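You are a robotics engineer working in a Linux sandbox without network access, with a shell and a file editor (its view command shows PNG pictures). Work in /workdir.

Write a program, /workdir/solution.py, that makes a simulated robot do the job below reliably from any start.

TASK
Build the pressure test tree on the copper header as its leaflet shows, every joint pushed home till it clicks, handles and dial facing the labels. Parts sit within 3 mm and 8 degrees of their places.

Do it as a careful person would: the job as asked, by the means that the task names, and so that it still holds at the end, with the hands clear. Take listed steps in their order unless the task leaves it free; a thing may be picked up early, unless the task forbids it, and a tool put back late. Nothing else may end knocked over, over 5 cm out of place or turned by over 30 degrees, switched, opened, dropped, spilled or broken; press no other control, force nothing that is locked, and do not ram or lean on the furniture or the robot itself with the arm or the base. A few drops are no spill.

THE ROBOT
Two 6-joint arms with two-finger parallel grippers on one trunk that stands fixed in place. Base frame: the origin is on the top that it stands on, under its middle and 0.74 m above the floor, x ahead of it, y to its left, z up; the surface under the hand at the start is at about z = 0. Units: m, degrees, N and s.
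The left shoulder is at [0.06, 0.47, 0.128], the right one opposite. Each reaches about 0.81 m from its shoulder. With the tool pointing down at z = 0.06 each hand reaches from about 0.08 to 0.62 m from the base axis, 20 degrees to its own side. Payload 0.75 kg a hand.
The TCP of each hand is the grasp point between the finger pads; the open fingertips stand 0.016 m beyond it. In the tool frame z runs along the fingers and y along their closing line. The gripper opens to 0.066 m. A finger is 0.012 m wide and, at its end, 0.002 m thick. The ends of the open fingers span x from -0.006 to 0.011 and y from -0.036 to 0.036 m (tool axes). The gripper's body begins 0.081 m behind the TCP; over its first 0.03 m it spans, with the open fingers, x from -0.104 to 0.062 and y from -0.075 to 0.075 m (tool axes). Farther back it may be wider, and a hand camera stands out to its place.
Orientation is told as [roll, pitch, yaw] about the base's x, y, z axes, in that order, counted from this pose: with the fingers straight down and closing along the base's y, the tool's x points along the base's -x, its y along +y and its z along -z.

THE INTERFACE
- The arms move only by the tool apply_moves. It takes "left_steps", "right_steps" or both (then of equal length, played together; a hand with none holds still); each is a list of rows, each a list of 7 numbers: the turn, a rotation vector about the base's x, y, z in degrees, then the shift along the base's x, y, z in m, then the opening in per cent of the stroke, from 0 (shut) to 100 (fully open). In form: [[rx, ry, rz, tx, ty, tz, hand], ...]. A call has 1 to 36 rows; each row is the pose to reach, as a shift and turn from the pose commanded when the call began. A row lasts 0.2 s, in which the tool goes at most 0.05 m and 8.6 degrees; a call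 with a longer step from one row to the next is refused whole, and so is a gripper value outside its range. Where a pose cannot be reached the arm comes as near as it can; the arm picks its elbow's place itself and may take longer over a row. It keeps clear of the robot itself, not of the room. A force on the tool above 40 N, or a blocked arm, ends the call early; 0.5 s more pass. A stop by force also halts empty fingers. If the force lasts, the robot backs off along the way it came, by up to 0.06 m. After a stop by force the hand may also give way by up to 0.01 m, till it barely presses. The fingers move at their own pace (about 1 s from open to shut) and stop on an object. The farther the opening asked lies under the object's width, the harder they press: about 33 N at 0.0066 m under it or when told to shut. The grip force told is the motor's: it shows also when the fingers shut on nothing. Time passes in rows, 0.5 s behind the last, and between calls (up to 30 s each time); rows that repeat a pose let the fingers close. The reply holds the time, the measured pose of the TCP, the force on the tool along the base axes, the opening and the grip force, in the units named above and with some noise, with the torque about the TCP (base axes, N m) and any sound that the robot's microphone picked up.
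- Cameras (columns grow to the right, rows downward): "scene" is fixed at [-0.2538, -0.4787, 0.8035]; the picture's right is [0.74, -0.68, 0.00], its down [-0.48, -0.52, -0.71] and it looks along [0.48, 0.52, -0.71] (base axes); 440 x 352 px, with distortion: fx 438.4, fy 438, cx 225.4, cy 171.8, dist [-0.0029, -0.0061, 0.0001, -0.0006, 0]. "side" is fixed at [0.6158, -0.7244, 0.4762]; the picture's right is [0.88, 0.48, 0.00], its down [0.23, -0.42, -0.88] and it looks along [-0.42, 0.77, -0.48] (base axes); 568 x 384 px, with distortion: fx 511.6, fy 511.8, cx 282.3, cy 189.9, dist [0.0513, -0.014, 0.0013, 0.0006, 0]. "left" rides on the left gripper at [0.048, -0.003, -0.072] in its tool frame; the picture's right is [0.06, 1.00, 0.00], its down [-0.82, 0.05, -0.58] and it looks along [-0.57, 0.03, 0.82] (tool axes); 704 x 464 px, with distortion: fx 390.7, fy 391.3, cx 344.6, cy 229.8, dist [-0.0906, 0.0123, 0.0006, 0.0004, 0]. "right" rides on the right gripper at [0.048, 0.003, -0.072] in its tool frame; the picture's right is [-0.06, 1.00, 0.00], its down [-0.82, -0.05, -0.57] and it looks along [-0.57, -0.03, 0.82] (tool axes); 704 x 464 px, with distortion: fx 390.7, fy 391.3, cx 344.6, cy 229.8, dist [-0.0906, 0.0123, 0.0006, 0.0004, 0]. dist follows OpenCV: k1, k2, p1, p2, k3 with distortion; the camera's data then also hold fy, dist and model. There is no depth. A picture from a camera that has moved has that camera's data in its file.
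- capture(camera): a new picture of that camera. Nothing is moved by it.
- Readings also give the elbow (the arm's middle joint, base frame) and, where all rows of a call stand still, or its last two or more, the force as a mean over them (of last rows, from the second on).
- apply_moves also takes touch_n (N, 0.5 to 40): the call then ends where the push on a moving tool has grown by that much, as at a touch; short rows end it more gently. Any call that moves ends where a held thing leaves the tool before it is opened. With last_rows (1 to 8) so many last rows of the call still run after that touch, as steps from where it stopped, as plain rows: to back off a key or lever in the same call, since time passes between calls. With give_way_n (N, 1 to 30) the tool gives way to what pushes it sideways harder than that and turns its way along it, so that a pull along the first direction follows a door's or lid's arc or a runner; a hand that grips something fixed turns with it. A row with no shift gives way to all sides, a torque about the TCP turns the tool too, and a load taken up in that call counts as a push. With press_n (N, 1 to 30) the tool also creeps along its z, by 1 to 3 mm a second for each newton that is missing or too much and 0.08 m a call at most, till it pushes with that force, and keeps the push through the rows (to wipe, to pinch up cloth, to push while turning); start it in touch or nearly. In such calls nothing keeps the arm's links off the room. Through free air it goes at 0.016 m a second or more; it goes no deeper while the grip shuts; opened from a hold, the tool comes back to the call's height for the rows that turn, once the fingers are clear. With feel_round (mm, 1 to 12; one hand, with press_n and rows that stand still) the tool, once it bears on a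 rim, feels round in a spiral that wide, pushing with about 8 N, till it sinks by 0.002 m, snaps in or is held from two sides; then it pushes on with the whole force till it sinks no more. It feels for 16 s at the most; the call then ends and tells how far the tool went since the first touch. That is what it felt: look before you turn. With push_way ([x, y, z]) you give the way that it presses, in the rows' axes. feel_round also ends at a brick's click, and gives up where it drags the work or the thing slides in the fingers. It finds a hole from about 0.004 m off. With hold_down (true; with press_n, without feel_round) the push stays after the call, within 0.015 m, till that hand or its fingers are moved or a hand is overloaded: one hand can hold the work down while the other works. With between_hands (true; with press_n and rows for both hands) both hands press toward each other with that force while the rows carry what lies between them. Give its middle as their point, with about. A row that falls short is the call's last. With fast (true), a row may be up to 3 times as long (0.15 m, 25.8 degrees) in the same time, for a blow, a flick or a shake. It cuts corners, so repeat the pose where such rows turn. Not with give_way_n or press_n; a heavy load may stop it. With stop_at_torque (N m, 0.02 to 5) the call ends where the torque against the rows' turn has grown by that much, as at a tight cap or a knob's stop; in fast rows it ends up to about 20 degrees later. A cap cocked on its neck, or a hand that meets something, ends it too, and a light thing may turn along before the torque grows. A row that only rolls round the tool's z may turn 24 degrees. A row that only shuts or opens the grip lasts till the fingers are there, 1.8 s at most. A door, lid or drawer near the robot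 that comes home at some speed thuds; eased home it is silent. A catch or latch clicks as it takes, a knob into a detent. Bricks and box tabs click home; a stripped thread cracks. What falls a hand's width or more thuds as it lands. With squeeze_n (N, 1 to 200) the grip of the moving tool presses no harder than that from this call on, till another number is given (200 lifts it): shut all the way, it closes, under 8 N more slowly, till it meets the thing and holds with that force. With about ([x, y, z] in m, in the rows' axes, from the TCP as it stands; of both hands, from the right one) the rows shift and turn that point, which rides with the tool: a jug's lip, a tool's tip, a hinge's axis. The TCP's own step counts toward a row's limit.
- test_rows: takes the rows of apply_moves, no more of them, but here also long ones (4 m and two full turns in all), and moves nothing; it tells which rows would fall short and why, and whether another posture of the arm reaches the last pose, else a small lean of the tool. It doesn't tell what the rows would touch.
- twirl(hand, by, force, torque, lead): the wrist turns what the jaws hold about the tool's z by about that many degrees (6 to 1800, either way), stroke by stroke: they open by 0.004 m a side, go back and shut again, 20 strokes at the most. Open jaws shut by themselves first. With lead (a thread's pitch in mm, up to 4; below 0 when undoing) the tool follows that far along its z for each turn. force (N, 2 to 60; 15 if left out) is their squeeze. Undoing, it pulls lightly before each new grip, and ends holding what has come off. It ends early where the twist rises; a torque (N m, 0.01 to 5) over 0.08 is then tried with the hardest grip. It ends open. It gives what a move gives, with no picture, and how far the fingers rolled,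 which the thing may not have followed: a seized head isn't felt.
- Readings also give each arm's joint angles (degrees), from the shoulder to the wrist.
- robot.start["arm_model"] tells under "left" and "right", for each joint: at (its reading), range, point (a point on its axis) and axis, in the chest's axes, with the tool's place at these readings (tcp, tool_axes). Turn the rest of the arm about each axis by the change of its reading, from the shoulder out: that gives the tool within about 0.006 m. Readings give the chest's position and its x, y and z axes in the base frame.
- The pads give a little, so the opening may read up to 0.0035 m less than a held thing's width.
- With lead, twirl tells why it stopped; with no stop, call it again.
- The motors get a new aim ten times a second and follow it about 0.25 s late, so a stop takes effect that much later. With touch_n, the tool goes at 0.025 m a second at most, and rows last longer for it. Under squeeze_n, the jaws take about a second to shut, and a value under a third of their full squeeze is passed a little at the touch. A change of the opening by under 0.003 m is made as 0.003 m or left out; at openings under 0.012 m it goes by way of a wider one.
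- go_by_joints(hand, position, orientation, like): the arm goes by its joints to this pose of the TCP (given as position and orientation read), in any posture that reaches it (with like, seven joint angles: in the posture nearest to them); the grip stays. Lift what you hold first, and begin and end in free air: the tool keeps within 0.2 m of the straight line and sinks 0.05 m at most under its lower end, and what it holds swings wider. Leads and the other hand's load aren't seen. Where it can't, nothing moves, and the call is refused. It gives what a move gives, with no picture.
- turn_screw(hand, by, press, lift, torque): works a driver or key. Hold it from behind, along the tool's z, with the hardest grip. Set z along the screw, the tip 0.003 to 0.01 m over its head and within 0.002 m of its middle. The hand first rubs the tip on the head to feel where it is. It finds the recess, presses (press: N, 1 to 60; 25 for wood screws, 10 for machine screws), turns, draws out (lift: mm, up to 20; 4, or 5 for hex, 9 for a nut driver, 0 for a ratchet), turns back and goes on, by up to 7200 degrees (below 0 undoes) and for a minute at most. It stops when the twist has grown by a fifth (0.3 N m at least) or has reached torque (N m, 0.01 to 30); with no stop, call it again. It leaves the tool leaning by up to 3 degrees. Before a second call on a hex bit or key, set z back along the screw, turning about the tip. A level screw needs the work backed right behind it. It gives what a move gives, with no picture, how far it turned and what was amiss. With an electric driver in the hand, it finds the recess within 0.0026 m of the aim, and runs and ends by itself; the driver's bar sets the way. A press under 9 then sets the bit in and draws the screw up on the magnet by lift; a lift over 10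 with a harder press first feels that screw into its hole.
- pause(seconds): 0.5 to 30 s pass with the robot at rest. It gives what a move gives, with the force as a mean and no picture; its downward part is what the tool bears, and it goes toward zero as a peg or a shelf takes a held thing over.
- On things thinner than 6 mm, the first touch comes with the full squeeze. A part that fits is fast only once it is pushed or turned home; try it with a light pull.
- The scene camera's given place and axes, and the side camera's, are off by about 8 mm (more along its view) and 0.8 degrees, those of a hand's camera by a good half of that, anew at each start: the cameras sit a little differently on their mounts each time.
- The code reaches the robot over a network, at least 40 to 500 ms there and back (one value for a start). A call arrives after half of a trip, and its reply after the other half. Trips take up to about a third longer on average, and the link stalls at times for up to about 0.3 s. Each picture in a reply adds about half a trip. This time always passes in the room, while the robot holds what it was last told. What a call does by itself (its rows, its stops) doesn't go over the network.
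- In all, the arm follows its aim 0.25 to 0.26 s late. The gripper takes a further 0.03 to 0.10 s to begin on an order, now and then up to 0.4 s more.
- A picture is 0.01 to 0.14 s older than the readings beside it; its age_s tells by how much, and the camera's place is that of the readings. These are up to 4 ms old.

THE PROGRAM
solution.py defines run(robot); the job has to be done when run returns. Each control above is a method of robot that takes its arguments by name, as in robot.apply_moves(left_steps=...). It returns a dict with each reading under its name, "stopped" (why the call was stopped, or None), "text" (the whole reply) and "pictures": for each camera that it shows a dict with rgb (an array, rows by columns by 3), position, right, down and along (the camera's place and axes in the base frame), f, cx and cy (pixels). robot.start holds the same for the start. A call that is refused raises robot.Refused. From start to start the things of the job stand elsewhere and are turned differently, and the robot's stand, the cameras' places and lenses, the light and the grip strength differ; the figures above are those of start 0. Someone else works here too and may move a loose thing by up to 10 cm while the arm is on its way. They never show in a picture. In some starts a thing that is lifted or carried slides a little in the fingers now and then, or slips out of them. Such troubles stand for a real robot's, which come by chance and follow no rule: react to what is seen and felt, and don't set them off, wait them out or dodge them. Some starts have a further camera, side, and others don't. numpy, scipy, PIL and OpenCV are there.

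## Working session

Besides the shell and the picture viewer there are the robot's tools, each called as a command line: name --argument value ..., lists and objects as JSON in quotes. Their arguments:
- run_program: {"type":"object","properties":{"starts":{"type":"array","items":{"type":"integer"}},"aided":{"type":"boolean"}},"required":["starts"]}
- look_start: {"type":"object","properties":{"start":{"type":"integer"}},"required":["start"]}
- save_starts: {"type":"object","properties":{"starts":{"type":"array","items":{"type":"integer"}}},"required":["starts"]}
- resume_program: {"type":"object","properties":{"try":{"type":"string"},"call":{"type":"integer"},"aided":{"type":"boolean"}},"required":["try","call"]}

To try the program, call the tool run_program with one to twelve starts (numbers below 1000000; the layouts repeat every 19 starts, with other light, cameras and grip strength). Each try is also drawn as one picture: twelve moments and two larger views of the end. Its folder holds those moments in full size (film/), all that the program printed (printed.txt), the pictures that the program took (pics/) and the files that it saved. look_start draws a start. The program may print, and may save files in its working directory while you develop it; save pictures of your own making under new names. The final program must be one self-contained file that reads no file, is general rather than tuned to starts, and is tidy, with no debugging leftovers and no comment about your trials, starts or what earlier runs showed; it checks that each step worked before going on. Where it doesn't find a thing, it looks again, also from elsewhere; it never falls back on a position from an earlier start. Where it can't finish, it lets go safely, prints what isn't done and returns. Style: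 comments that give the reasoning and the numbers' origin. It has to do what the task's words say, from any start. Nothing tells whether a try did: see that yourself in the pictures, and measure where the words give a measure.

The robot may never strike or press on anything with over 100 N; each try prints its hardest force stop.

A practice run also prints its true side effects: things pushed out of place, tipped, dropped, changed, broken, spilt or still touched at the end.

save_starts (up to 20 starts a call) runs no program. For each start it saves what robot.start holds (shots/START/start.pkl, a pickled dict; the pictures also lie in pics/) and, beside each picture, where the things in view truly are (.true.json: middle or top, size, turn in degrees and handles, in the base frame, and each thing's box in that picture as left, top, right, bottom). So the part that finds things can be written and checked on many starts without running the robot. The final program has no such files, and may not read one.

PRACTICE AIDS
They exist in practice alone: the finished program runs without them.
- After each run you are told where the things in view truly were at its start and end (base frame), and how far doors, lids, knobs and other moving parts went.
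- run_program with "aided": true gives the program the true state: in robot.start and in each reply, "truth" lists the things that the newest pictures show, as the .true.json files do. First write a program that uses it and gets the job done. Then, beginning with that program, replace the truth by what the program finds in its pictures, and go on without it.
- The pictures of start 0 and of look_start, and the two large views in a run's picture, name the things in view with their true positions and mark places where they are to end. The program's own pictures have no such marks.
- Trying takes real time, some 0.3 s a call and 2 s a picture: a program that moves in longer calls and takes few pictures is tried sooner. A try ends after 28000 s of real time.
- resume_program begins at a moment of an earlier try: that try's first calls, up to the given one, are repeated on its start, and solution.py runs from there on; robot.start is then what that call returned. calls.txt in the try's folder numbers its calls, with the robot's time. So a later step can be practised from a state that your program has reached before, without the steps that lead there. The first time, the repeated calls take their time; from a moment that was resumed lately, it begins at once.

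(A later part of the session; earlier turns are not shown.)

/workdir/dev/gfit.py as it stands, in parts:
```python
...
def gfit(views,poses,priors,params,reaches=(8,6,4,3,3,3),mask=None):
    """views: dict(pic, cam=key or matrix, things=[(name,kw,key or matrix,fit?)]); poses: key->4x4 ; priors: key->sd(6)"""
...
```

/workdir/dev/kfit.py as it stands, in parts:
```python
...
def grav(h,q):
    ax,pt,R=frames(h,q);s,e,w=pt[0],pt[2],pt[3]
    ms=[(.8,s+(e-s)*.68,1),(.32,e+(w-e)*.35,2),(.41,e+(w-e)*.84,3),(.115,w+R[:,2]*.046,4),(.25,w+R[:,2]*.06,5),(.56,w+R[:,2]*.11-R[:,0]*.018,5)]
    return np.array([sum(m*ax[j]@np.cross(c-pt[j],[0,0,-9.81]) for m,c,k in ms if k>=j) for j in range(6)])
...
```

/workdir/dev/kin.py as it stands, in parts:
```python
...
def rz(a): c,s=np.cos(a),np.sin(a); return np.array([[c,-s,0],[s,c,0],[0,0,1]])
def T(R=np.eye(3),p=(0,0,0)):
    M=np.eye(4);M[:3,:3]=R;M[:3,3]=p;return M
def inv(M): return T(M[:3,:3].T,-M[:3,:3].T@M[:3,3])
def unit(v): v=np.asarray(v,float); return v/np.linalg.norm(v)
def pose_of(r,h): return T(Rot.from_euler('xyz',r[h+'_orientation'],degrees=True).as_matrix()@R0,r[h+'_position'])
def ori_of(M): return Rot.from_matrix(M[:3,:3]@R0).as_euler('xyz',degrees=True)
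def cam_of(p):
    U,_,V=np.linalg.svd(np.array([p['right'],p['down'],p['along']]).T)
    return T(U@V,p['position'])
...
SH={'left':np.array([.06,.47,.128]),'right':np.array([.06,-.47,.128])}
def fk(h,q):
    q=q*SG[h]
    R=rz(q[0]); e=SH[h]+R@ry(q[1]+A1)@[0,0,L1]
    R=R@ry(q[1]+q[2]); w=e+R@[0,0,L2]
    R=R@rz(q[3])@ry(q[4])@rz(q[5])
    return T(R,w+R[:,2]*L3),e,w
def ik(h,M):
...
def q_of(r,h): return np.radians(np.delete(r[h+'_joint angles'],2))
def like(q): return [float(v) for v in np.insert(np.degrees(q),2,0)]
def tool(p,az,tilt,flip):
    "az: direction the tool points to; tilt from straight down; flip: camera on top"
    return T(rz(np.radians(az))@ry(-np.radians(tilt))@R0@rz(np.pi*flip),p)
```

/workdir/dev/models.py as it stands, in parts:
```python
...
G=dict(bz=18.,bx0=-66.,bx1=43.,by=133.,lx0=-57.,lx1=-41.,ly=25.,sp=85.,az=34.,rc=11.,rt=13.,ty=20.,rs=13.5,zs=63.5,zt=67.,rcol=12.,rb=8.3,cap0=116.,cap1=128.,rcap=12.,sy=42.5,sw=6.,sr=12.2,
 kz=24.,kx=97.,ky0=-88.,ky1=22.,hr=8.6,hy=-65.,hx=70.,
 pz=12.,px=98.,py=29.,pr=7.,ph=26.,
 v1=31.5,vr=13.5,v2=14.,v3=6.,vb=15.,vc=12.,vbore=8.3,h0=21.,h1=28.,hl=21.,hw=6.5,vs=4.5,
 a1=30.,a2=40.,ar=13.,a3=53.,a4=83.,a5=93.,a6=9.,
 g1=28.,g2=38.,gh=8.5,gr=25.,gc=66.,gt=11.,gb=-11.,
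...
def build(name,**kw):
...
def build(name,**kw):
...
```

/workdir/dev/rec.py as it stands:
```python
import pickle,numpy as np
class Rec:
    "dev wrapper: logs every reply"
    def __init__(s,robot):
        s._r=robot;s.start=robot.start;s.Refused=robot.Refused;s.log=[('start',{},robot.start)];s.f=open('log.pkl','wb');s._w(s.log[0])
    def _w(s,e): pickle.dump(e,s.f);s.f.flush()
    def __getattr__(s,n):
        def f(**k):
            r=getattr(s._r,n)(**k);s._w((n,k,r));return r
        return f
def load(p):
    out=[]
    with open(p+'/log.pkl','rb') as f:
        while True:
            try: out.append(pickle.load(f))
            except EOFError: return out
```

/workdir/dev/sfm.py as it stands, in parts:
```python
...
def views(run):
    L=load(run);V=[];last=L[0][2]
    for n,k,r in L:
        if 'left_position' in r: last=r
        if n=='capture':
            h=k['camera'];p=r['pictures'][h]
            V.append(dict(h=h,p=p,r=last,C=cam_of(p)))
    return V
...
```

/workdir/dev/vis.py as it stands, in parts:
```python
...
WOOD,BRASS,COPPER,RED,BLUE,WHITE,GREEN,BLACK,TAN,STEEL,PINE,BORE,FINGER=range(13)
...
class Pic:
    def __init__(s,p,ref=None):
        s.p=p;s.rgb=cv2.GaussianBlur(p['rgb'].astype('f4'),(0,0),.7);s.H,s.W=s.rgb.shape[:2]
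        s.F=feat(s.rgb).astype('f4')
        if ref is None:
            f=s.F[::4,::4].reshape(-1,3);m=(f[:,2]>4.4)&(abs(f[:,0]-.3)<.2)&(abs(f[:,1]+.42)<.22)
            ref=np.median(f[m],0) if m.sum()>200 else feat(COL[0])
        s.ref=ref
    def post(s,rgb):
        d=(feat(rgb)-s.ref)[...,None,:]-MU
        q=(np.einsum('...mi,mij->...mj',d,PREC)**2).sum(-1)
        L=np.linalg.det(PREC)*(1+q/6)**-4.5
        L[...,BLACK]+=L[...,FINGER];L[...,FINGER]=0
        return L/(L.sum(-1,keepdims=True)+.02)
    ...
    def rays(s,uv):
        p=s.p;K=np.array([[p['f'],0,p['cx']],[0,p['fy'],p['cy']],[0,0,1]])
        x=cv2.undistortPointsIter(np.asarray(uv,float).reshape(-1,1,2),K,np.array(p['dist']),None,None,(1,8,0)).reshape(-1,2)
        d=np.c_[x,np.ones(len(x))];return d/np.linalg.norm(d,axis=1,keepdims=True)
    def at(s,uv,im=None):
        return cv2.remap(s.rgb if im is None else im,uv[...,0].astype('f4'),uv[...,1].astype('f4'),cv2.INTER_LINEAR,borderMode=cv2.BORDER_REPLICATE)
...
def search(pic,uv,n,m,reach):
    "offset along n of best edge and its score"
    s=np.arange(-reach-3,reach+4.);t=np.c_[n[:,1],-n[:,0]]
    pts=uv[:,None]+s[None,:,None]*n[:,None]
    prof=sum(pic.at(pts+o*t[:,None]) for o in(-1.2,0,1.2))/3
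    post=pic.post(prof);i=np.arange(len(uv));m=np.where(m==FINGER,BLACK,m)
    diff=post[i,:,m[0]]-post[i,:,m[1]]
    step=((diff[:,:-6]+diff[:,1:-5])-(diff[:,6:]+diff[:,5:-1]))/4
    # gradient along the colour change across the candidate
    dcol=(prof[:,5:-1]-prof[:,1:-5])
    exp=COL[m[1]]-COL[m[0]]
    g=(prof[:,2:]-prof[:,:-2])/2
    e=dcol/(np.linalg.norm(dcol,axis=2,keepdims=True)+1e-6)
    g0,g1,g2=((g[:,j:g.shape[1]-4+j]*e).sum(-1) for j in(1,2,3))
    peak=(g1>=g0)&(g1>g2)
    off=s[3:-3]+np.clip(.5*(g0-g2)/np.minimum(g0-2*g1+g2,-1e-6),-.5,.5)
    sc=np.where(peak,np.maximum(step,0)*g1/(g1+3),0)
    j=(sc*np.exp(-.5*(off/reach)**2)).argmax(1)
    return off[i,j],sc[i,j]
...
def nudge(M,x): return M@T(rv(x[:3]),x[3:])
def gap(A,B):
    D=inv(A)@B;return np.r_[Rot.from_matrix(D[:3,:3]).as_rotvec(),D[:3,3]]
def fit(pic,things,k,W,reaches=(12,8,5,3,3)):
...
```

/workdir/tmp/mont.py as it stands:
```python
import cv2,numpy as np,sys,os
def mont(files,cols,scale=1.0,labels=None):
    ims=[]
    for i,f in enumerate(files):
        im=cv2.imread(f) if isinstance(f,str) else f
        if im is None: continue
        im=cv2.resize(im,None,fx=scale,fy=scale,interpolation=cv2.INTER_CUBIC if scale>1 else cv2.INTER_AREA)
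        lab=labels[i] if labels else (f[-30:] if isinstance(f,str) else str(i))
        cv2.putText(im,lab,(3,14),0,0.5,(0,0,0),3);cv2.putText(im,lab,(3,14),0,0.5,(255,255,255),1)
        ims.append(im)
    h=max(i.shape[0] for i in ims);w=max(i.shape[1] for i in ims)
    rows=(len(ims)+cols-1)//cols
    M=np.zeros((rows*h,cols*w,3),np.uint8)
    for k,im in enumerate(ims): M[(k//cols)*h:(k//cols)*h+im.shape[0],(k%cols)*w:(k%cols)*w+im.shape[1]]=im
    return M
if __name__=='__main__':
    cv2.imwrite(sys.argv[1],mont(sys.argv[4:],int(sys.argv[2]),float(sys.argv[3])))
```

View /workdir/tmp/m1.png

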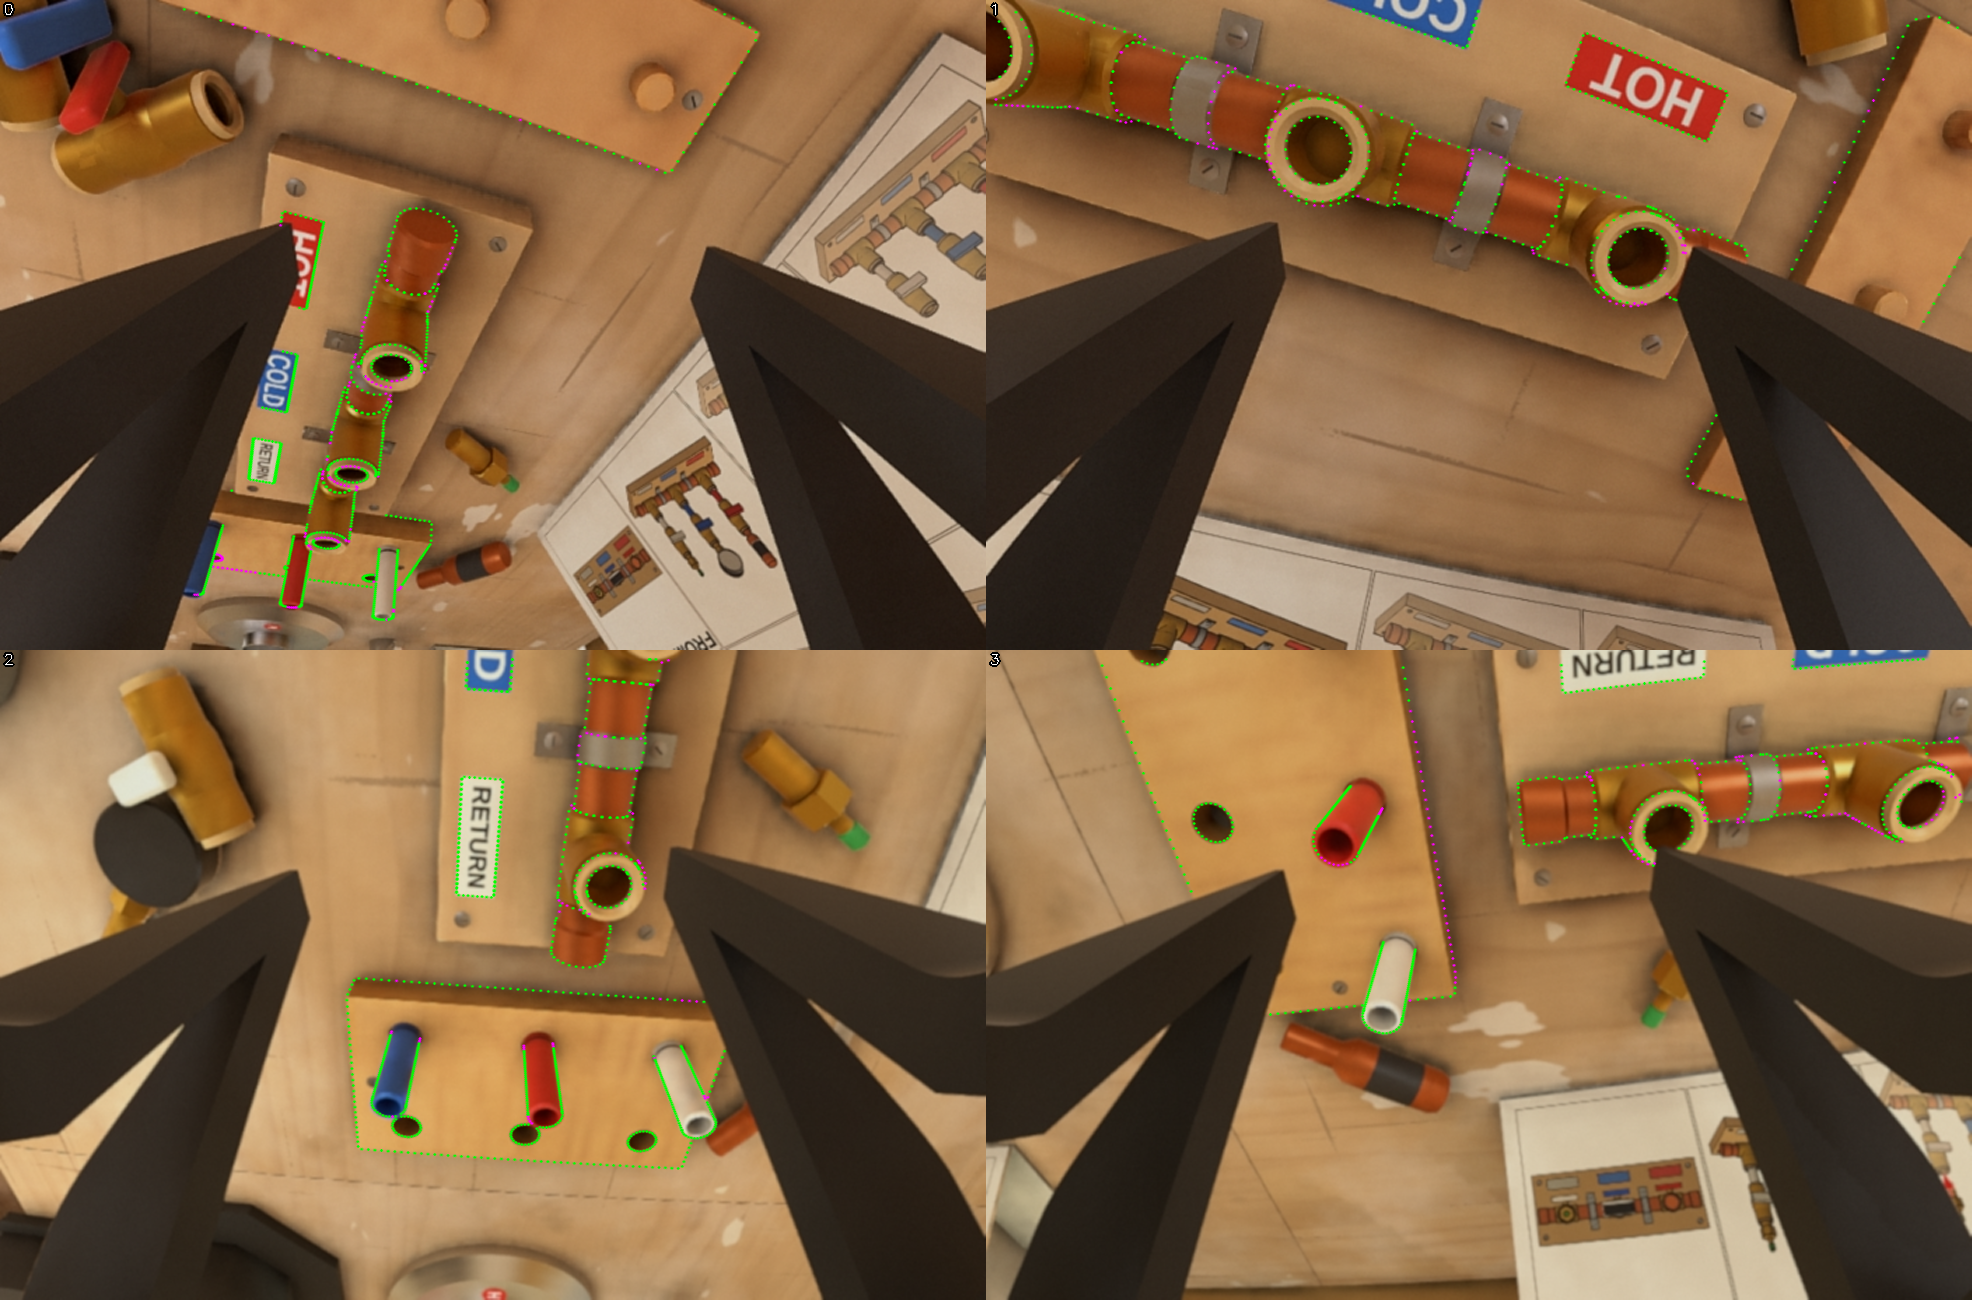

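```bash
cd /workdir; python3 - <<'E'
s=open('dev/vis.py').read()
s=s.replace("    dcol=(prof","    prof=128*(prof/128)**GAMMA[0]/GAMMA[0]\n    dcol=(prof").replace("MM=1e-3","MM=1e-3;GAMMA=[1.]")
open('dev/vis.py','w').write(s)
E
cat > tmp/t3.py <<'E'
import sys,pickle,time; sys.path.insert(0,'dev');sys.path.insert(0,'tmp')
from gfit import *
V=pickle.load(open('tmp/V0.pkl','rb'));poses0,g=pickle.load(open('tmp/g0.pkl','rb'));G.update(g)
sh={'left':np.array([1.43,3.48,-9.67]),'right':np.array([.36,1.45,1.41])}
pics=[Pic(v['p']) for v in V]
for gam in (1,1.5,2.2):
  GAMMA[0]=gam
  for c in ('red','blue','white'):
    poses={c:poses0[c].copy()};pri={c:[1e-4,1e-4,1e-5,.003,.003,.003]};VV=[]
    for i,v in enumerate(V):
        if v['h']=='left':continue
        F=v['S']@inv(v['C'])@pose_of(v['r'],v['h'])@T(p=sh[v['h']]/1000)
        VV.append(dict(pic=pics[i],cam=poses0[i],things=[('header',{},poses0['h'],0),('block',{},poses0['b'],0),('fingers',{},F,0),(c+' pipe',{},c,1)]))
    print(gam,c,end=' ');gfit(VV,poses,pri,['rp'],(3,3,3));print('    ',poses[c][:3,3]*1000)
E
time python3 -W ignore tmp/t3.py
```

```text
1 red n 1345 mad 0.197 rp=7.57
     [ 291.22 -191.16   -1.77]
1 blue n 1234 mad 0.162 rp=7.55
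     [ 221.12 -190.84   -1.98]
1 white n 1211 mad 0.188 rp=7.96
     [ 361.07 -191.35   -0.44]
1.5 red n 1368 mad 0.172 rp=7.69
     [ 291.22 -191.15   -1.61]
1.5 blue n 1256 mad 0.131 rp=7.70
     [ 221.14 -190.82   -1.5 ]
1.5 white n 1213 mad 0.188 rp=7.90
     [ 361.07 -191.35   -0.45]
2.2 red n 1356 mad 0.194 rp=7.80
     [ 291.21 -191.17   -1.72]
2.2 blue n 1255 mad 0.123 rp=7.87
     [ 221.18 -190.78   -1.08]
2.2 white n 1207 mad 0.199 rp=7.84
     [ 361.06 -191.33   -0.43]
real	0m4.503s
user	0m4.282s
sys	0m0.418s
```

```bash
cd /workdir; python3 - <<'E'
s=open('dev/vis.py').read()
s=s.replace("    prof=128*(prof/128)**GAMMA[0]/GAMMA[0]\n","")
s=s.replace("s.rgb=cv2.GaussianBlur(p['rgb'].astype('f4'),(0,0),.7);","s.lin=cv2.GaussianBlur((p['rgb'].astype('f4')/128)**2.2,(0,0),.7);s.rgb=128*s.lin**(1/2.2);")
s=s.replace("prof=sum(pic.at(pts+o*t[:,None]) for o in(-1.2,0,1.2))/3\n    post=pic.post(prof)","prof=sum(pic.at(pts+o*t[:,None],pic.lin) for o in(-1.2,0,1.2))/3\n    post=pic.post(128*prof**(1/2.2))")
s=s.replace("g1/(g1+3)","g1/(g1+.05*prof[:,3:-3].max(-1)+1e-3)").replace("-1e-6),-.5,.5)","-1e-9),-.5,.5)")
open('dev/vis.py','w').write(s)
E
python3 -W ignore tmp/t2.py; cat > solution.py <<'E'
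import sys; sys.path.insert(0,'/workdir/dev')
from kin import *
from rec import Rec
def run(robot):
    robot=Rec(robot)
    tr={t['name']:t for t in robot.start['truth']}
    hy=tr['red riser pipe']['centre'][1]+0.192
    rng=np.random.default_rng(2)
    park={'left':tool([.30,.47,.25],0,0,0),'right':tool([.30,-.47,.25],0,0,0)}
    def go(h,M,q=None):
        try:
            k=dict(like=like(q)) if q is not None else {}
            return robot.go_by_joints(hand=h,position=[float(v) for v in M[:3,3]],orientation=[float(v) for v in ori_of(M)],**k)
        except robot.Refused as e: print('refused',e)
    C=inv(pose_of(robot.start,'left'))@cam_of(robot.start['pictures']['left'])
    box=np.array([[x,y,z,1] for x in(-.104,.062) for y in(-.075,.075) for z in(-.081,-.13)]+[[0,y,.016,1] for y in (-.04,.04)])
    for h in ('right','left'): r=go(h,park[h])
    for h in ('left','right'):
        sg=1 if h=='left' else -1
        n=0;q=q_of(r,h)
        cands=[]
        while len(cands)<24:
            P=np.array([.29,hy,.03])+rng.uniform(-1,1,3)*[.03,.05,0]
            kind=len(cands)%3
            flip=kind>0
            tilt=[rng.uniform(-20,25),rng.uniform(20,60),rng.uniform(60,95)][kind]
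            for k in range(300):
                M=tool([0,0,0],rng.uniform(-100,100),tilt,flip)@T(rz(rng.uniform(-.5,.5)))
                c=M@C
                d=rng.uniform(.2,.3)
                v=c[:3,:3]@unit([0,-.1,1])
                M[:3,3]=P-v*d-c[:3,3]
                B=(M@box.T).T
                if B[:,2].min()<.11 or (B[:,0]-.7*B[:,2]).max()>.40 or np.hypot(B[:,0],B[:,1]).min()<.12: continue
                s=[k for k in ik(h,M) if k[4]>.3]
                if s and np.hypot(*fk(h,s[0])[2][:2])>.14 and fk(h,s[0])[2][1]*sg>-.05: cands.append((M,s[0]));break
        while cands:
            i=min(range(len(cands)),key=lambda i:np.abs(cands[i][1]-q).sum())
            M,q=cands.pop(i)
            if go(h,M,q):
                r=robot.pause(seconds=.5)
                robot.capture(camera=h)
        r=go(h,park[h])
E
```

```text
n 45489 mad 0.174 bz=19.31, lx0=-56.56, lx1=-39.47, ly=26.02, sp=84.97, az=31.73, rc=10.89, rt=12.81, ty=19.14, rs=13.41, zs=65.60, zt=67.09, rcol=12.01, rb=8.17, cap0=115.46, cap1=130.08, rcap=12.30, sy=42.18, sw=5.48, sr=12.07, kz=18.81, kx=99.82, ky0=-87.61, ky1=22.40, hr=8.73, hy=-65.77, hx=69.98, pz=11.50, px=99.73, py=29.84, pr=7.00, ph=26.00, rp=7.81
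h [301.95   0.83   0.  ] [ 0.   -0.   -0.24]
b [ 291.06 -191.27   -0.  ] [-0.    0.   -0.22]
s [292.66 205.82  -0.  ] [ 0.    0.   -0.31]
red [ 291.2  -191.14   -1.62] [-0.  0. -0.]
blue [ 221.16 -190.8    -1.07] [0. 0. 0.]
white [ 361.03 -191.26   -0.24] [ 0. -0. -0.]
```

run_program --starts '[3,7,8,12]' --aided true

```text
start 3: the program ran to its end; ended at 178 s after 148 calls; force stops 0; side effects: none; picture: runs/007_start3/film.png
truly, at the start (base frame, m): red riser pipe middle [0.29, -0.142, 0.036], turned -90.0 degrees; red push-fit valve middle [0.429, -0.015, 0.019], turned 124.0 degrees; hammer arrestor middle [0.402, 0.029, 0.013], turned 176.0 degrees; blue riser pipe middle [0.22, -0.142, 0.036], turned -90.0 degrees; blue push-fit valve middle [0.342, 0.313, 0.018], turned -63.0 degrees; test gauge middle [0.221, -0.275, 0.011], turned -58.0 degrees; white riser pipe middle [0.36, -0.142, 0.036], turned -90.0 degrees; white push-fit valve middle [0.137, 0.34, 0.02], turned 158.0 degrees; air fill nipple middle [0.079, -0.128, 0.011], turned -20.0 degrees; pressure test tree leaflet middle [0.589, 0.05, 0.133], turned -90.0 degrees; shower trim plate middle [0.285, -0.43, 0.017], turned -90.0 degrees; shower lever middle [0.43, -0.437, 0.018], turned 180.0 degrees
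truly, at the end (base frame, m): red riser pipe middle [0.29, -0.142, 0.036], turned -90.0 degrees; red push-fit valve middle [0.429, -0.015, 0.019], turned 124.0 degrees; hammer arrestor middle [0.402, 0.029, 0.013], turned 176.0 degrees; blue riser pipe middle [0.22, -0.142, 0.036], turned -90.0 degrees; blue push-fit valve middle [0.342, 0.313, 0.018], turned -63.0 degrees; test gauge middle [0.221, -0.275, 0.011], turned -58.0 degrees; white riser pipe middle [0.36, -0.142, 0.036], turned -90.0 degrees; white push-fit valve middle [0.137, 0.34, 0.02], turned 158.0 degrees; air fill nipple middle [0.079, -0.128, 0.011], turned -20.0 degrees; shower trim plate middle [0.285, -0.43, 0.017], turned -90.0 degrees; shower lever middle [0.43, -0.437, 0.018], turned 180.0 degrees; shower valve leaflet middle [0.589, -0.67, 0.133], turned -90.0 degrees; chrome sleeve middle [0.368, -0.85, 0.025], turned -90.0 degrees

start 7: the program ran to its end; ended at 159 s after 148 calls; force stops 0; side effects: none; picture: runs/007_start7/film.png
truly, at the start (base frame, m): red riser pipe middle [0.29, -0.092, 0.036], turned -90.0 degrees; red push-fit valve middle [0.184, 0.077, 0.02], turned 107.0 degrees; hammer arrestor middle [0.097, -0.248, 0.013], turned -144.0 degrees; blue riser pipe middle [0.22, -0.092, 0.036], turned -90.0 degrees; blue push-fit valve middle [0.24, 0.345, 0.026], turned 126.0 degrees; test gauge middle [0.138, -0.106, 0.011], turned -54.0 degrees; white riser pipe middle [0.36, -0.092, 0.036], turned -90.0 degrees; white push-fit valve middle [0.085, 0.16, 0.02], turned 176.0 degrees; air fill nipple middle [0.128, 0.005, 0.011], turned 110.0 degrees; pressure test tree leaflet middle [0.536, 0.185, 0.133], turned -90.0 degrees;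 shower trim plate middle [0.285, -0.38, 0.017], turned -90.0 degrees; shower lever middle [0.43, -0.388, 0.018], turned 180.0 degrees
truly, at the end (base frame, m): red riser pipe middle [0.29, -0.092, 0.036], turned -90.0 degrees; red push-fit valve middle [0.184, 0.077, 0.02], turned 107.0 degrees; hammer arrestor middle [0.097, -0.248, 0.013], turned -144.0 degrees; blue riser pipe middle [0.22, -0.092, 0.036], turned -90.0 degrees; blue push-fit valve middle [0.24, 0.345, 0.026], turned 126.0 degrees; test gauge middle [0.138, -0.106, 0.011], turned -54.0 degrees; white riser pipe middle [0.36, -0.092, 0.036], turned -90.0 degrees; white push-fit valve middle [0.085, 0.16, 0.02], turned 176.0 degrees; air fill nipple middle [0.128, 0.005, 0.011], turned 110.0 degrees; shower trim plate middle [0.285, -0.38, 0.017], turned -90.0 degrees; shower lever middle [0.43, -0.388, 0.018], turned 180.0 degrees; shower valve leaflet middle [0.589, -0.62, 0.133], turned -90.0 degrees; chrome sleeve middle [0.368, -0.8, 0.025], turned -90.0 degrees; pressure test tree leaflet middle [0.536, 0.185, 0.133], turned -90.0 degrees

start 8: the program ran to its end; ended at 152 s after 148 calls; force stops 0; side effects: none; picture: runs/007_start8/film.png
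truly, at the start (base frame, m): red riser pipe middle [0.29, -0.092, 0.036], turned -90.0 degrees; red push-fit valve middle [0.424, 0.299, 0.021], turned 9.0 degrees; hammer arrestor middle [0.144, -0.004, 0.013], turned 171.0 degrees; blue riser pipe middle [0.22, -0.092, 0.036], turned -90.0 degrees; blue push-fit valve middle [0.087, 0.216, 0.02], turned -146.0 degrees; test gauge middle [0.172, 0.151, 0.011], turned 142.0 degrees; white riser pipe middle [0.36, -0.092, 0.036], turned -90.0 degrees; white push-fit valve middle [0.385, 0.073, 0.017], turned 71.0 degrees; air fill nipple middle [0.183, -0.208, 0.011], turned 110.0 degrees; pressure test tree leaflet middle [0.541, 0.03, 0.133], turned -90.0 degrees; shower trim plate middle [0.285, -0.38, 0.017], turned -90.0 degrees; shower lever middle [0.43, -0.388, 0.018], turned 180.0 degrees
truly, at the end (base frame, m): red riser pipe middle [0.29, -0.092, 0.036], turned -90.0 degrees; red push-fit valve middle [0.424, 0.299, 0.021], turned 9.0 degrees; hammer arrestor middle [0.144, -0.004, 0.013], turned 171.0 degrees; blue riser pipe middle [0.22, -0.092, 0.036], turned -90.0 degrees; blue push-fit valve middle [0.087, 0.216, 0.02], turned -146.0 degrees; test gauge middle [0.172, 0.151, 0.011], turned 142.0 degrees; white riser pipe middle [0.36, -0.092, 0.036], turned -90.0 degrees; white push-fit valve middle [0.385, 0.073, 0.017], turned 71.0 degrees; air fill nipple middle [0.183, -0.208, 0.011], turned 110.0 degrees; shower trim plate middle [0.285, -0.38, 0.017], turned -90.0 degrees; shower lever middle [0.43, -0.388, 0.018], turned 180.0 degrees; shower valve leaflet middle [0.589, -0.62, 0.133], turned -90.0 degrees; chrome sleeve middle [0.368, -0.8, 0.025], turned -90.0 degrees

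start 12: the program ran to its end; ended at 149 s after 148 calls; force stops 0; side effects: none; picture: runs/007_start12/film.png
truly, at the start (base frame, m): red riser pipe middle [0.29, -0.192, 0.036], turned -90.0 degrees; red push-fit valve middle [0.342, 0.308, 0.017], turned 123.0 degrees; hammer arrestor middle [0.379, 0.041, 0.013], turned 147.0 degrees; blue riser pipe middle [0.22, -0.192, 0.036], turned -90.0 degrees; blue push-fit valve middle [0.215, 0.063, 0.029], turned 38.0 degrees; test gauge middle [0.178, -0.316, 0.011], turned -127.0 degrees; white riser pipe middle [0.36, -0.192, 0.036], turned -90.0 degrees; white push-fit valve middle [0.437, -0.066, 0.02], turned -47.0 degrees; air fill nipple middle [0.469, -0.202, 0.011], turned 99.0 degrees; pressure test tree leaflet middle [0.564, 0.072, 0.133], turned -87.0 degrees; shower trim plate middle [0.285, -0.48, 0.017], turned -90.0 degrees; shower lever middle [0.43, -0.488, 0.018], turned 180.0 degrees
truly, at the end (base frame, m): red riser pipe middle [0.29, -0.192, 0.036], turned -90.0 degrees; red push-fit valve middle [0.342, 0.308, 0.017], turned 123.0 degrees; hammer arrestor middle [0.379, 0.041, 0.013], turned 147.0 degrees; blue riser pipe middle [0.22, -0.192, 0.036], turned -90.0 degrees; blue push-fit valve middle [0.215, 0.063, 0.029], turned 38.0 degrees; test gauge middle [0.178, -0.316, 0.011], turned -127.0 degrees; white riser pipe middle [0.36, -0.192, 0.036], turned -90.0 degrees; white push-fit valve middle [0.437, -0.066, 0.02], turned -47.0 degrees; air fill nipple middle [0.469, -0.202, 0.011], turned 99.0 degrees; shower trim plate middle [0.285, -0.48, 0.017], turned -90.0 degrees; shower lever middle [0.43, -0.488, 0.018], turned 180.0 degrees; shower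 valve leaflet middle [0.589, -0.72, 0.133], turned -90.0 degrees
```

```bash
cd /workdir; cat >> dev/models.py <<'E'
G.update(bz=19.1,lx0=-56.55,lx1=-39.45,ly=26.,sp=85.,az=31.8,rc=11.,rt=12.9,ty=19.1,rs=13.45,zs=64.6,zt=67.1,rcol=12.,rb=8.15,cap0=115.5,cap1=130.1,rcap=12.3,sy=42.4,sw=5.4,sr=12.1,kz=19.,kx=100.,ky0=-87.6,ky1=22.4,hr=8.7,hy=-65.7,pz=11.7,px=100.,py=30.,rp=7.9)
E
cat > dev/cal.py <<'E'
from models import *
from scipy.optimize import least_squares
from sfm import views
from kfit import grav
np.set_printoptions(precision=2,suppress=True,linewidth=170)
HEADER=build('header')
def blobs(pic,m,least=25):
    if not hasattr(pic,'P'): pic.P=pic.post(pic.rgb[::2,::2])
    k=cv2.morphologyEx((pic.P[...,m]>.5).astype('u1'),cv2.MORPH_CLOSE,np.ones((5,5),'u1'))
    n,lab,st,c=cv2.connectedComponentsWithStats(k)
    return [c[i]*2 for i in range(1,n) if st[i,4]*4>=least]
def onplane(pic,C,uv,z):
    d=pic.rays(uv)@C[:3,:3].T
    return C[:3,3]+d*((z-C[2,3])/np.minimum(d[:,2],-1e-3))[:,None]
def find_header(pic,C,F):
    B,R=blobs(pic,BLUE,100),blobs(pic,RED,100);best=(0,)
    if not B or not R: return best
    for b in onplane(pic,C,B,.019):
        for r in onplane(pic,C,R,.019):
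            if abs(np.linalg.norm(r-b)-.085)>.02: continue
            Rz=rz(np.arctan2(*(r-b)[1::-1])-np.pi/2);M=T(Rz,(r+b)/2-Rz@[-.048,.0425,.019])
            M,L,q,N=fit(pic,[(HEADER,inv(C)@M),F],0,np.diag(1/np.array([.06]*3+[.015]*3)**2),(16,12,10,8,5,3,3))
            if q*N>best[0] and q>.45: best=(q*N,M,L,q,N)
    return best
def prep(run):
    from rec import load
    st=load(run)[0][2];V=views(run);V=[dict(h=h,p=st['pictures'][h],r=st,C=cam_of(st['pictures'][h])) for h in SH]+V
    N={v['h']:inv(pose_of(v['r'],v['h']))@v['C'] for v in V[:2]};FM={}
    for v in V:
        h=v['h'];v['pic']=Pic(v['p']);q0=q_of(v['r'],h);M=v['C']@inv(N[h])
        v['q']=min(ik(h,M) or [q0],key=lambda k:np.abs(k-q0).sum());v['g']=grav(h,v['q'])
    fing=build('fingers')
    for h in SH:
        M=inv(N[h]);Lp=np.diag(1/np.array([.005]*3+[.005]*3)**2)
        for v in [v for v in V if v['h']==h][1:4]:
            M,L,q,n=fit(v['pic'],[(fing,M)],0,Lp,(40,30,20,12,8,5,3,3))
        FM[h]=M
    for v in V: v['F']=(build('fingers',op=v['r'][v['h']+'_opening']*1000),FM[v['h']])
    return V,N,FM
def camera(v,x,N,use):
    a=x[3:].reshape(2,4,6)[int(v['h']=='right')]*np.array(use)[:,None]
    return nudge(fk(v['h'],v['q']+a[0]+a[2]*v['g']+a[3]*np.tanh(v['g']/.03))[0]@N[v['h']],a[1])
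def solve(V,N,FM,x,use):
    S=[v for v in V if 'Z' in v]
    for v in S:
        Cv=np.linalg.inv(v['L']+np.eye(6))+np.diag([.001]*3+[.0002]*3)**2;v['w']=np.linalg.cholesky(np.linalg.inv(Cv)).T
    sd=np.r_[1,1,1,np.tile(np.r_[[.04]*6,[.02]*3,[.005]*3,[.01]*6,[.01]*6],2)]
    def res(x):
        H=T(rz(x[2]),[x[0],x[1],0])
        return np.concatenate([v['w']@gap(v['Z'],inv(camera(v,x,N,use))@H) for v in S]+[x/sd]+[gap(FM[h],inv(nudge(N[h],x[3:].reshape(2,4,6)[i,1])))/([.004]*3+[.0005]*3) for i,h in enumerate(SH)])
    o=least_squares(res,x,x_scale=.01,loss='soft_l1',max_nfev=15);x=o.x;H=T(rz(x[2]),[x[0],x[1],0])
    for v in V: v['S']=camera(v,x,N,use)
    E=[]
    for v in S:
        g=gap(v['Z'],inv(v['S'])@H);E.append(np.r_[np.degrees(g[:3]),g[3:]*1000]);v['e']=E[-1]
    return x,H,np.array(E),o.cost
def calibrate(run,uses=([1,1,0,0],)):
    V,N,FM=prep(run);Hs=[]
    for v in V:
        b=find_header(v['pic'],v['C'],v['F'])
        if b[0]>200: v['Z'],v['L']=b[1:3];Hs.append(v['C']@b[1])
    x=np.zeros(51);x[:2]=np.median([H[:2,3] for H in Hs],0);print(run,len(Hs),'of',len(V))
    x,H,E,c=solve(V,N,FM,x,[1,1,0,0])
    for v in V:
        M,L,q,n=fit(v['pic'],[(HEADER,inv(v['S'])@H),v['F']],0,np.diag(1/np.array([.03]*3+[.008]*3)**2),(10,8,5,3,3));v['qn']=q,n
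        v.pop('Z',0)
        if q>.45 and n>400: v['Z'],v['L']=M,L
    for use in uses:
        x,H,E,c=solve(V,N,FM,x,use);print(use,len(E),'cost',round(c),'rms',np.sqrt((E**2).mean(0)),'hdr',x[:2]*1000,np.degrees(x[2]).round(2),'q',np.mean([v['qn'][0] for v in V if 'Z' in v]).round(2))
        for a in x[3:].reshape(2,4,6): print('   off',np.degrees(a[0]),'mount',np.degrees(a[1,:3]),a[1,3:]*1000,*(('comp',np.degrees(a[2]),'sign',np.degrees(a[3])) if use[2] else ()))
    return V,N,FM,x,H
if __name__=='__main__':
    import sys,pickle
    for run in sys.argv[1:]:
        V,N,FM,x,H=calibrate(run,([1,1,0,0],[1,1,1,1]))
        for v in V: del v['pic'],v['F']
        pickle.dump((V,N,FM,x,H),open(run+'/cal.pkl','wb'))
E
export OMP_NUM_THREADS=1 OPENBLAS_NUM_THREADS=1; (python3 -W ignore dev/cal.py runs/007_start3 runs/007_start7 runs/005_start0 > tmp/o1.txt 2>&1 &); time python3 -W ignore dev/cal.py runs/007_start8 runs/007_start12 runs/005_start1; sleep 5; cat tmp/o1.txt
```

```text
runs/007_start8 47 of 50
[1, 1, 0, 0] 48 cost 87 rms [0.1  0.2  0.09 0.28 0.25 0.27] hdr [311.05 101.11] 0.06 q 0.84
   off [-1.51 -0.09  0.01  3.1  -2.01 -0.79] mount [ 0.6   0.25 -0.08] [ 0.78  3.12 -3.44]
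   off [-0.99  0.13 -0.1   2.42 -2.21 -0.13] mount [-0.2  -0.24 -0.45] [-4.06 -1.86  6.67]
[1, 1, 1, 1] 48 cost 72 rms [0.11 0.18 0.07 0.24 0.2  0.28] hdr [310.07 100.82] 0.05 q 0.84
   off [-1.39 -0.26  0.1   3.11 -2.04 -0.7 ] mount [ 0.58  0.23 -0.1 ] [ 0.8   3.1  -3.49] comp [ 0.    0.02 -0.   -0.06  0.14  0.01] sign [ 0.   -0.02  0.01  0.01 -0.02  0.05]
   off [-0.9  -0.03  0.08  2.38 -2.22 -0.03] mount [-0.19 -0.23 -0.43] [-3.97 -1.71  6.72] comp [ 0.    0.01 -0.02 -0.1  -0.27  0.  ] sign [-0.   -0.    0.01  0.02  0.12  0.02]
runs/007_start12 45 of 50
[1, 1, 0, 0] 48 cost 59 rms [0.11 0.2  0.04 0.18 0.21 0.34] hdr [300.1    1.62] 0.11 q 0.8
   off [-0.36 -0.22  0.08  1.05  0.19  1.83] mount [0.48 0.11 0.46] [ 1.48 -2.1   6.8 ]
   off [-0.18  0.09 -0.25  0.84  0.47 -2.62] mount [-0.14 -0.31  0.07] [ 0.7   0.39 -6.43]
[1, 1, 1, 1] 48 cost 52 rms [0.11 0.19 0.04 0.17 0.2  0.28] hdr [299.52   1.32] 0.06 q 0.8
   off [-0.29 -0.2   0.18  1.05  0.2   1.84] mount [0.48 0.11 0.45] [ 1.5  -2.09  6.8 ] comp [-0.   -0.   -0.03 -0.02 -0.03 -0.01] sign [ 0.   -0.01  0.01  0.01  0.02  0.02]
   off [-0.15 -0.08  0.04  0.86  0.47 -2.54] mount [-0.09 -0.28  0.09] [ 0.66  0.38 -6.06] comp [ 0.    0.   -0.05  0.24  0.09 -0.  ] sign [ 0.   -0.01  0.    0.    0.03  0.01]
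runs/005_start1 40 of 62
[1, 1, 0, 0] 46 cost 82 rms [0.18 0.28 0.06 0.27 0.3  0.36] hdr [302.32  97.68] -0.41 q 0.81
   off [-0.58 -0.46  0.16  2.93 -1.29  1.18] mount [ 0.23  0.1  -0.03] [-1.3   1.85  6.14]
   off [-0.27  0.07  0.36 -0.66  0.39 -3.64] mount [-0.36  0.22  0.52] [-1.59  0.44  2.02]
[1, 1, 1, 1] 46 cost 73 rms [0.16 0.27 0.06 0.28 0.25 0.34] hdr [301.55  97.66] -0.41 q 0.81
   off [-0.53 -0.56 -0.33  2.96 -1.26  1.21] mount [ 0.24  0.09 -0.04] [-1.31  1.76  6.48] comp [-0.    0.01  0.14  0.21 -0.13 -0.01] sign [ 0.   -0.03 -0.02  0.02  0.   -0.31]
   off [-0.21 -0.14  0.87 -0.65  0.36 -3.57] mount [-0.35  0.23  0.52] [-1.58  0.4   2.07] comp [ 0.    0.02 -0.11  0.18  0.08 -0.  ] sign [-0.   -0.01  0.05 -0.01 -0.01 -0.11]
runs/007_start3 46 of 50
[1, 1, 0, 0] 48 cost 88 rms [0.16 0.15 0.09 0.27 0.23 0.32] hdr [302.04  52.  ] 0.25 q 0.83
   off [ 1.44  0.06  0.22 -4.36 -0.92 -0.99] mount [-0.02 -0.1  -0.55] [2.31 4.32 2.24]
   off [ 1.4   0.17 -0.44 -2.01 -1.9   1.87] mount [0.03 0.12 0.24] [ -0.36  -2.84 -13.96]
[1, 1, 1, 1] 48 cost 68 rms [0.13 0.15 0.06 0.18 0.21 0.27] hdr [303.51  52.1 ] 0.26 q 0.83
   off [ 1.28  0.39  0.4  -4.35 -0.88 -1.1 ] mount [-0.03 -0.03 -0.5 ] [2.15 4.4  1.94] comp [ 0.   -0.03 -0.1  -0.22 -0.09  0.  ] sign [ 0.    0.02  0.02  0.01  0.02 -0.02]
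   off [ 1.26  0.77 -0.56 -1.98 -1.78  1.74] mount [0.06 0.11 0.23] [ -0.52  -2.29 -14.69] comp [-0.   -0.04 -0.05 -0.01 -0.19  0.02] sign [-0.    0.05 -0.03 -0.01  0.02  0.01]
runs/007_start7 43 of 50
[1, 1, 0, 0] 48 cost 81 rms [0.18 0.23 0.04 0.25 0.22 0.39] hdr [299.29  97.89] 0.18 q 0.78
   off [-0.77 -0.07 -0.37  2.06  0.72 -1.4 ] mount [-0.32  0.16  0.24] [-4.11  3.5   6.97]
   off [ 1.04  0.16 -0.25 -2.88 -0.36 -0.61] mount [ 0.51 -0.01  0.  ] [-0.04 -3.16 -3.4 ]
[1, 1, 1, 1] 48 cost 67 rms [0.17 0.21 0.04 0.23 0.19 0.27] hdr [298.41  97.94] 0.18 q 0.78
   off [-0.68 -0.23 -0.13  2.06  0.71 -1.32] mount [-0.25  0.14  0.23] [-4.08  3.67  7.06] comp [-0.    0.01 -0.03  0.14  0.18  0.01] sign [-0.   -0.01 -0.01  0.   -0.01 -0.  ]
   off [ 1.12  0.09 -0.27 -2.85 -0.37 -0.51] mount [0.56 0.01 0.02] [-0.09 -3.22 -2.97] comp [-0.   -0.01  0.03  0.46 -0.06  0.01] sign [-0.    0.01 -0.02 -0.03  0.05  0.09]
runs/005_start0 41 of 62
[1, 1, 0, 0] 51 cost 40 rms [0.09 0.13 0.04 0.14 0.2  0.31] hdr [301.3   0.8] -0.26 q 0.81
   off [ 0.86 -0.09  0.12 -1.71 -1.4  -2.62] mount [-0.06  0.44  0.03] [-3.45 -4.53  8.85]
   off [-0.5  -0.12  0.07  0.97  0.    2.88] mount [0.02 0.3  0.44] [-0.89  1.67 -1.02]
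[1, 1, 1, 1] 51 cost 37 rms [0.1  0.14 0.04 0.14 0.18 0.27] hdr [301.69   0.77] -0.25 q 0.81
   off [ 0.82  0.07 -0.24 -1.71 -1.36 -2.66] mount [-0.05  0.44  0.04] [-3.44 -4.53  8.93] comp [ 0.   -0.01  0.07  0.05  0.04  0.  ] sign [ 0.    0.   -0.01 -0.   -0.01 -0.  ]
   off [-0.54 -0.03  0.03  0.97  0.02  2.84] mount [0.02 0.29 0.43] [-0.87  1.67 -0.93] comp [-0.   -0.01 -0.01 -0.07  0.14 -0.  ] sign [ 0.   -0.    0.    0.01  0.   -0.04]
real	2m14.255s
user	2m10.696s
sys	0m2.351s
```

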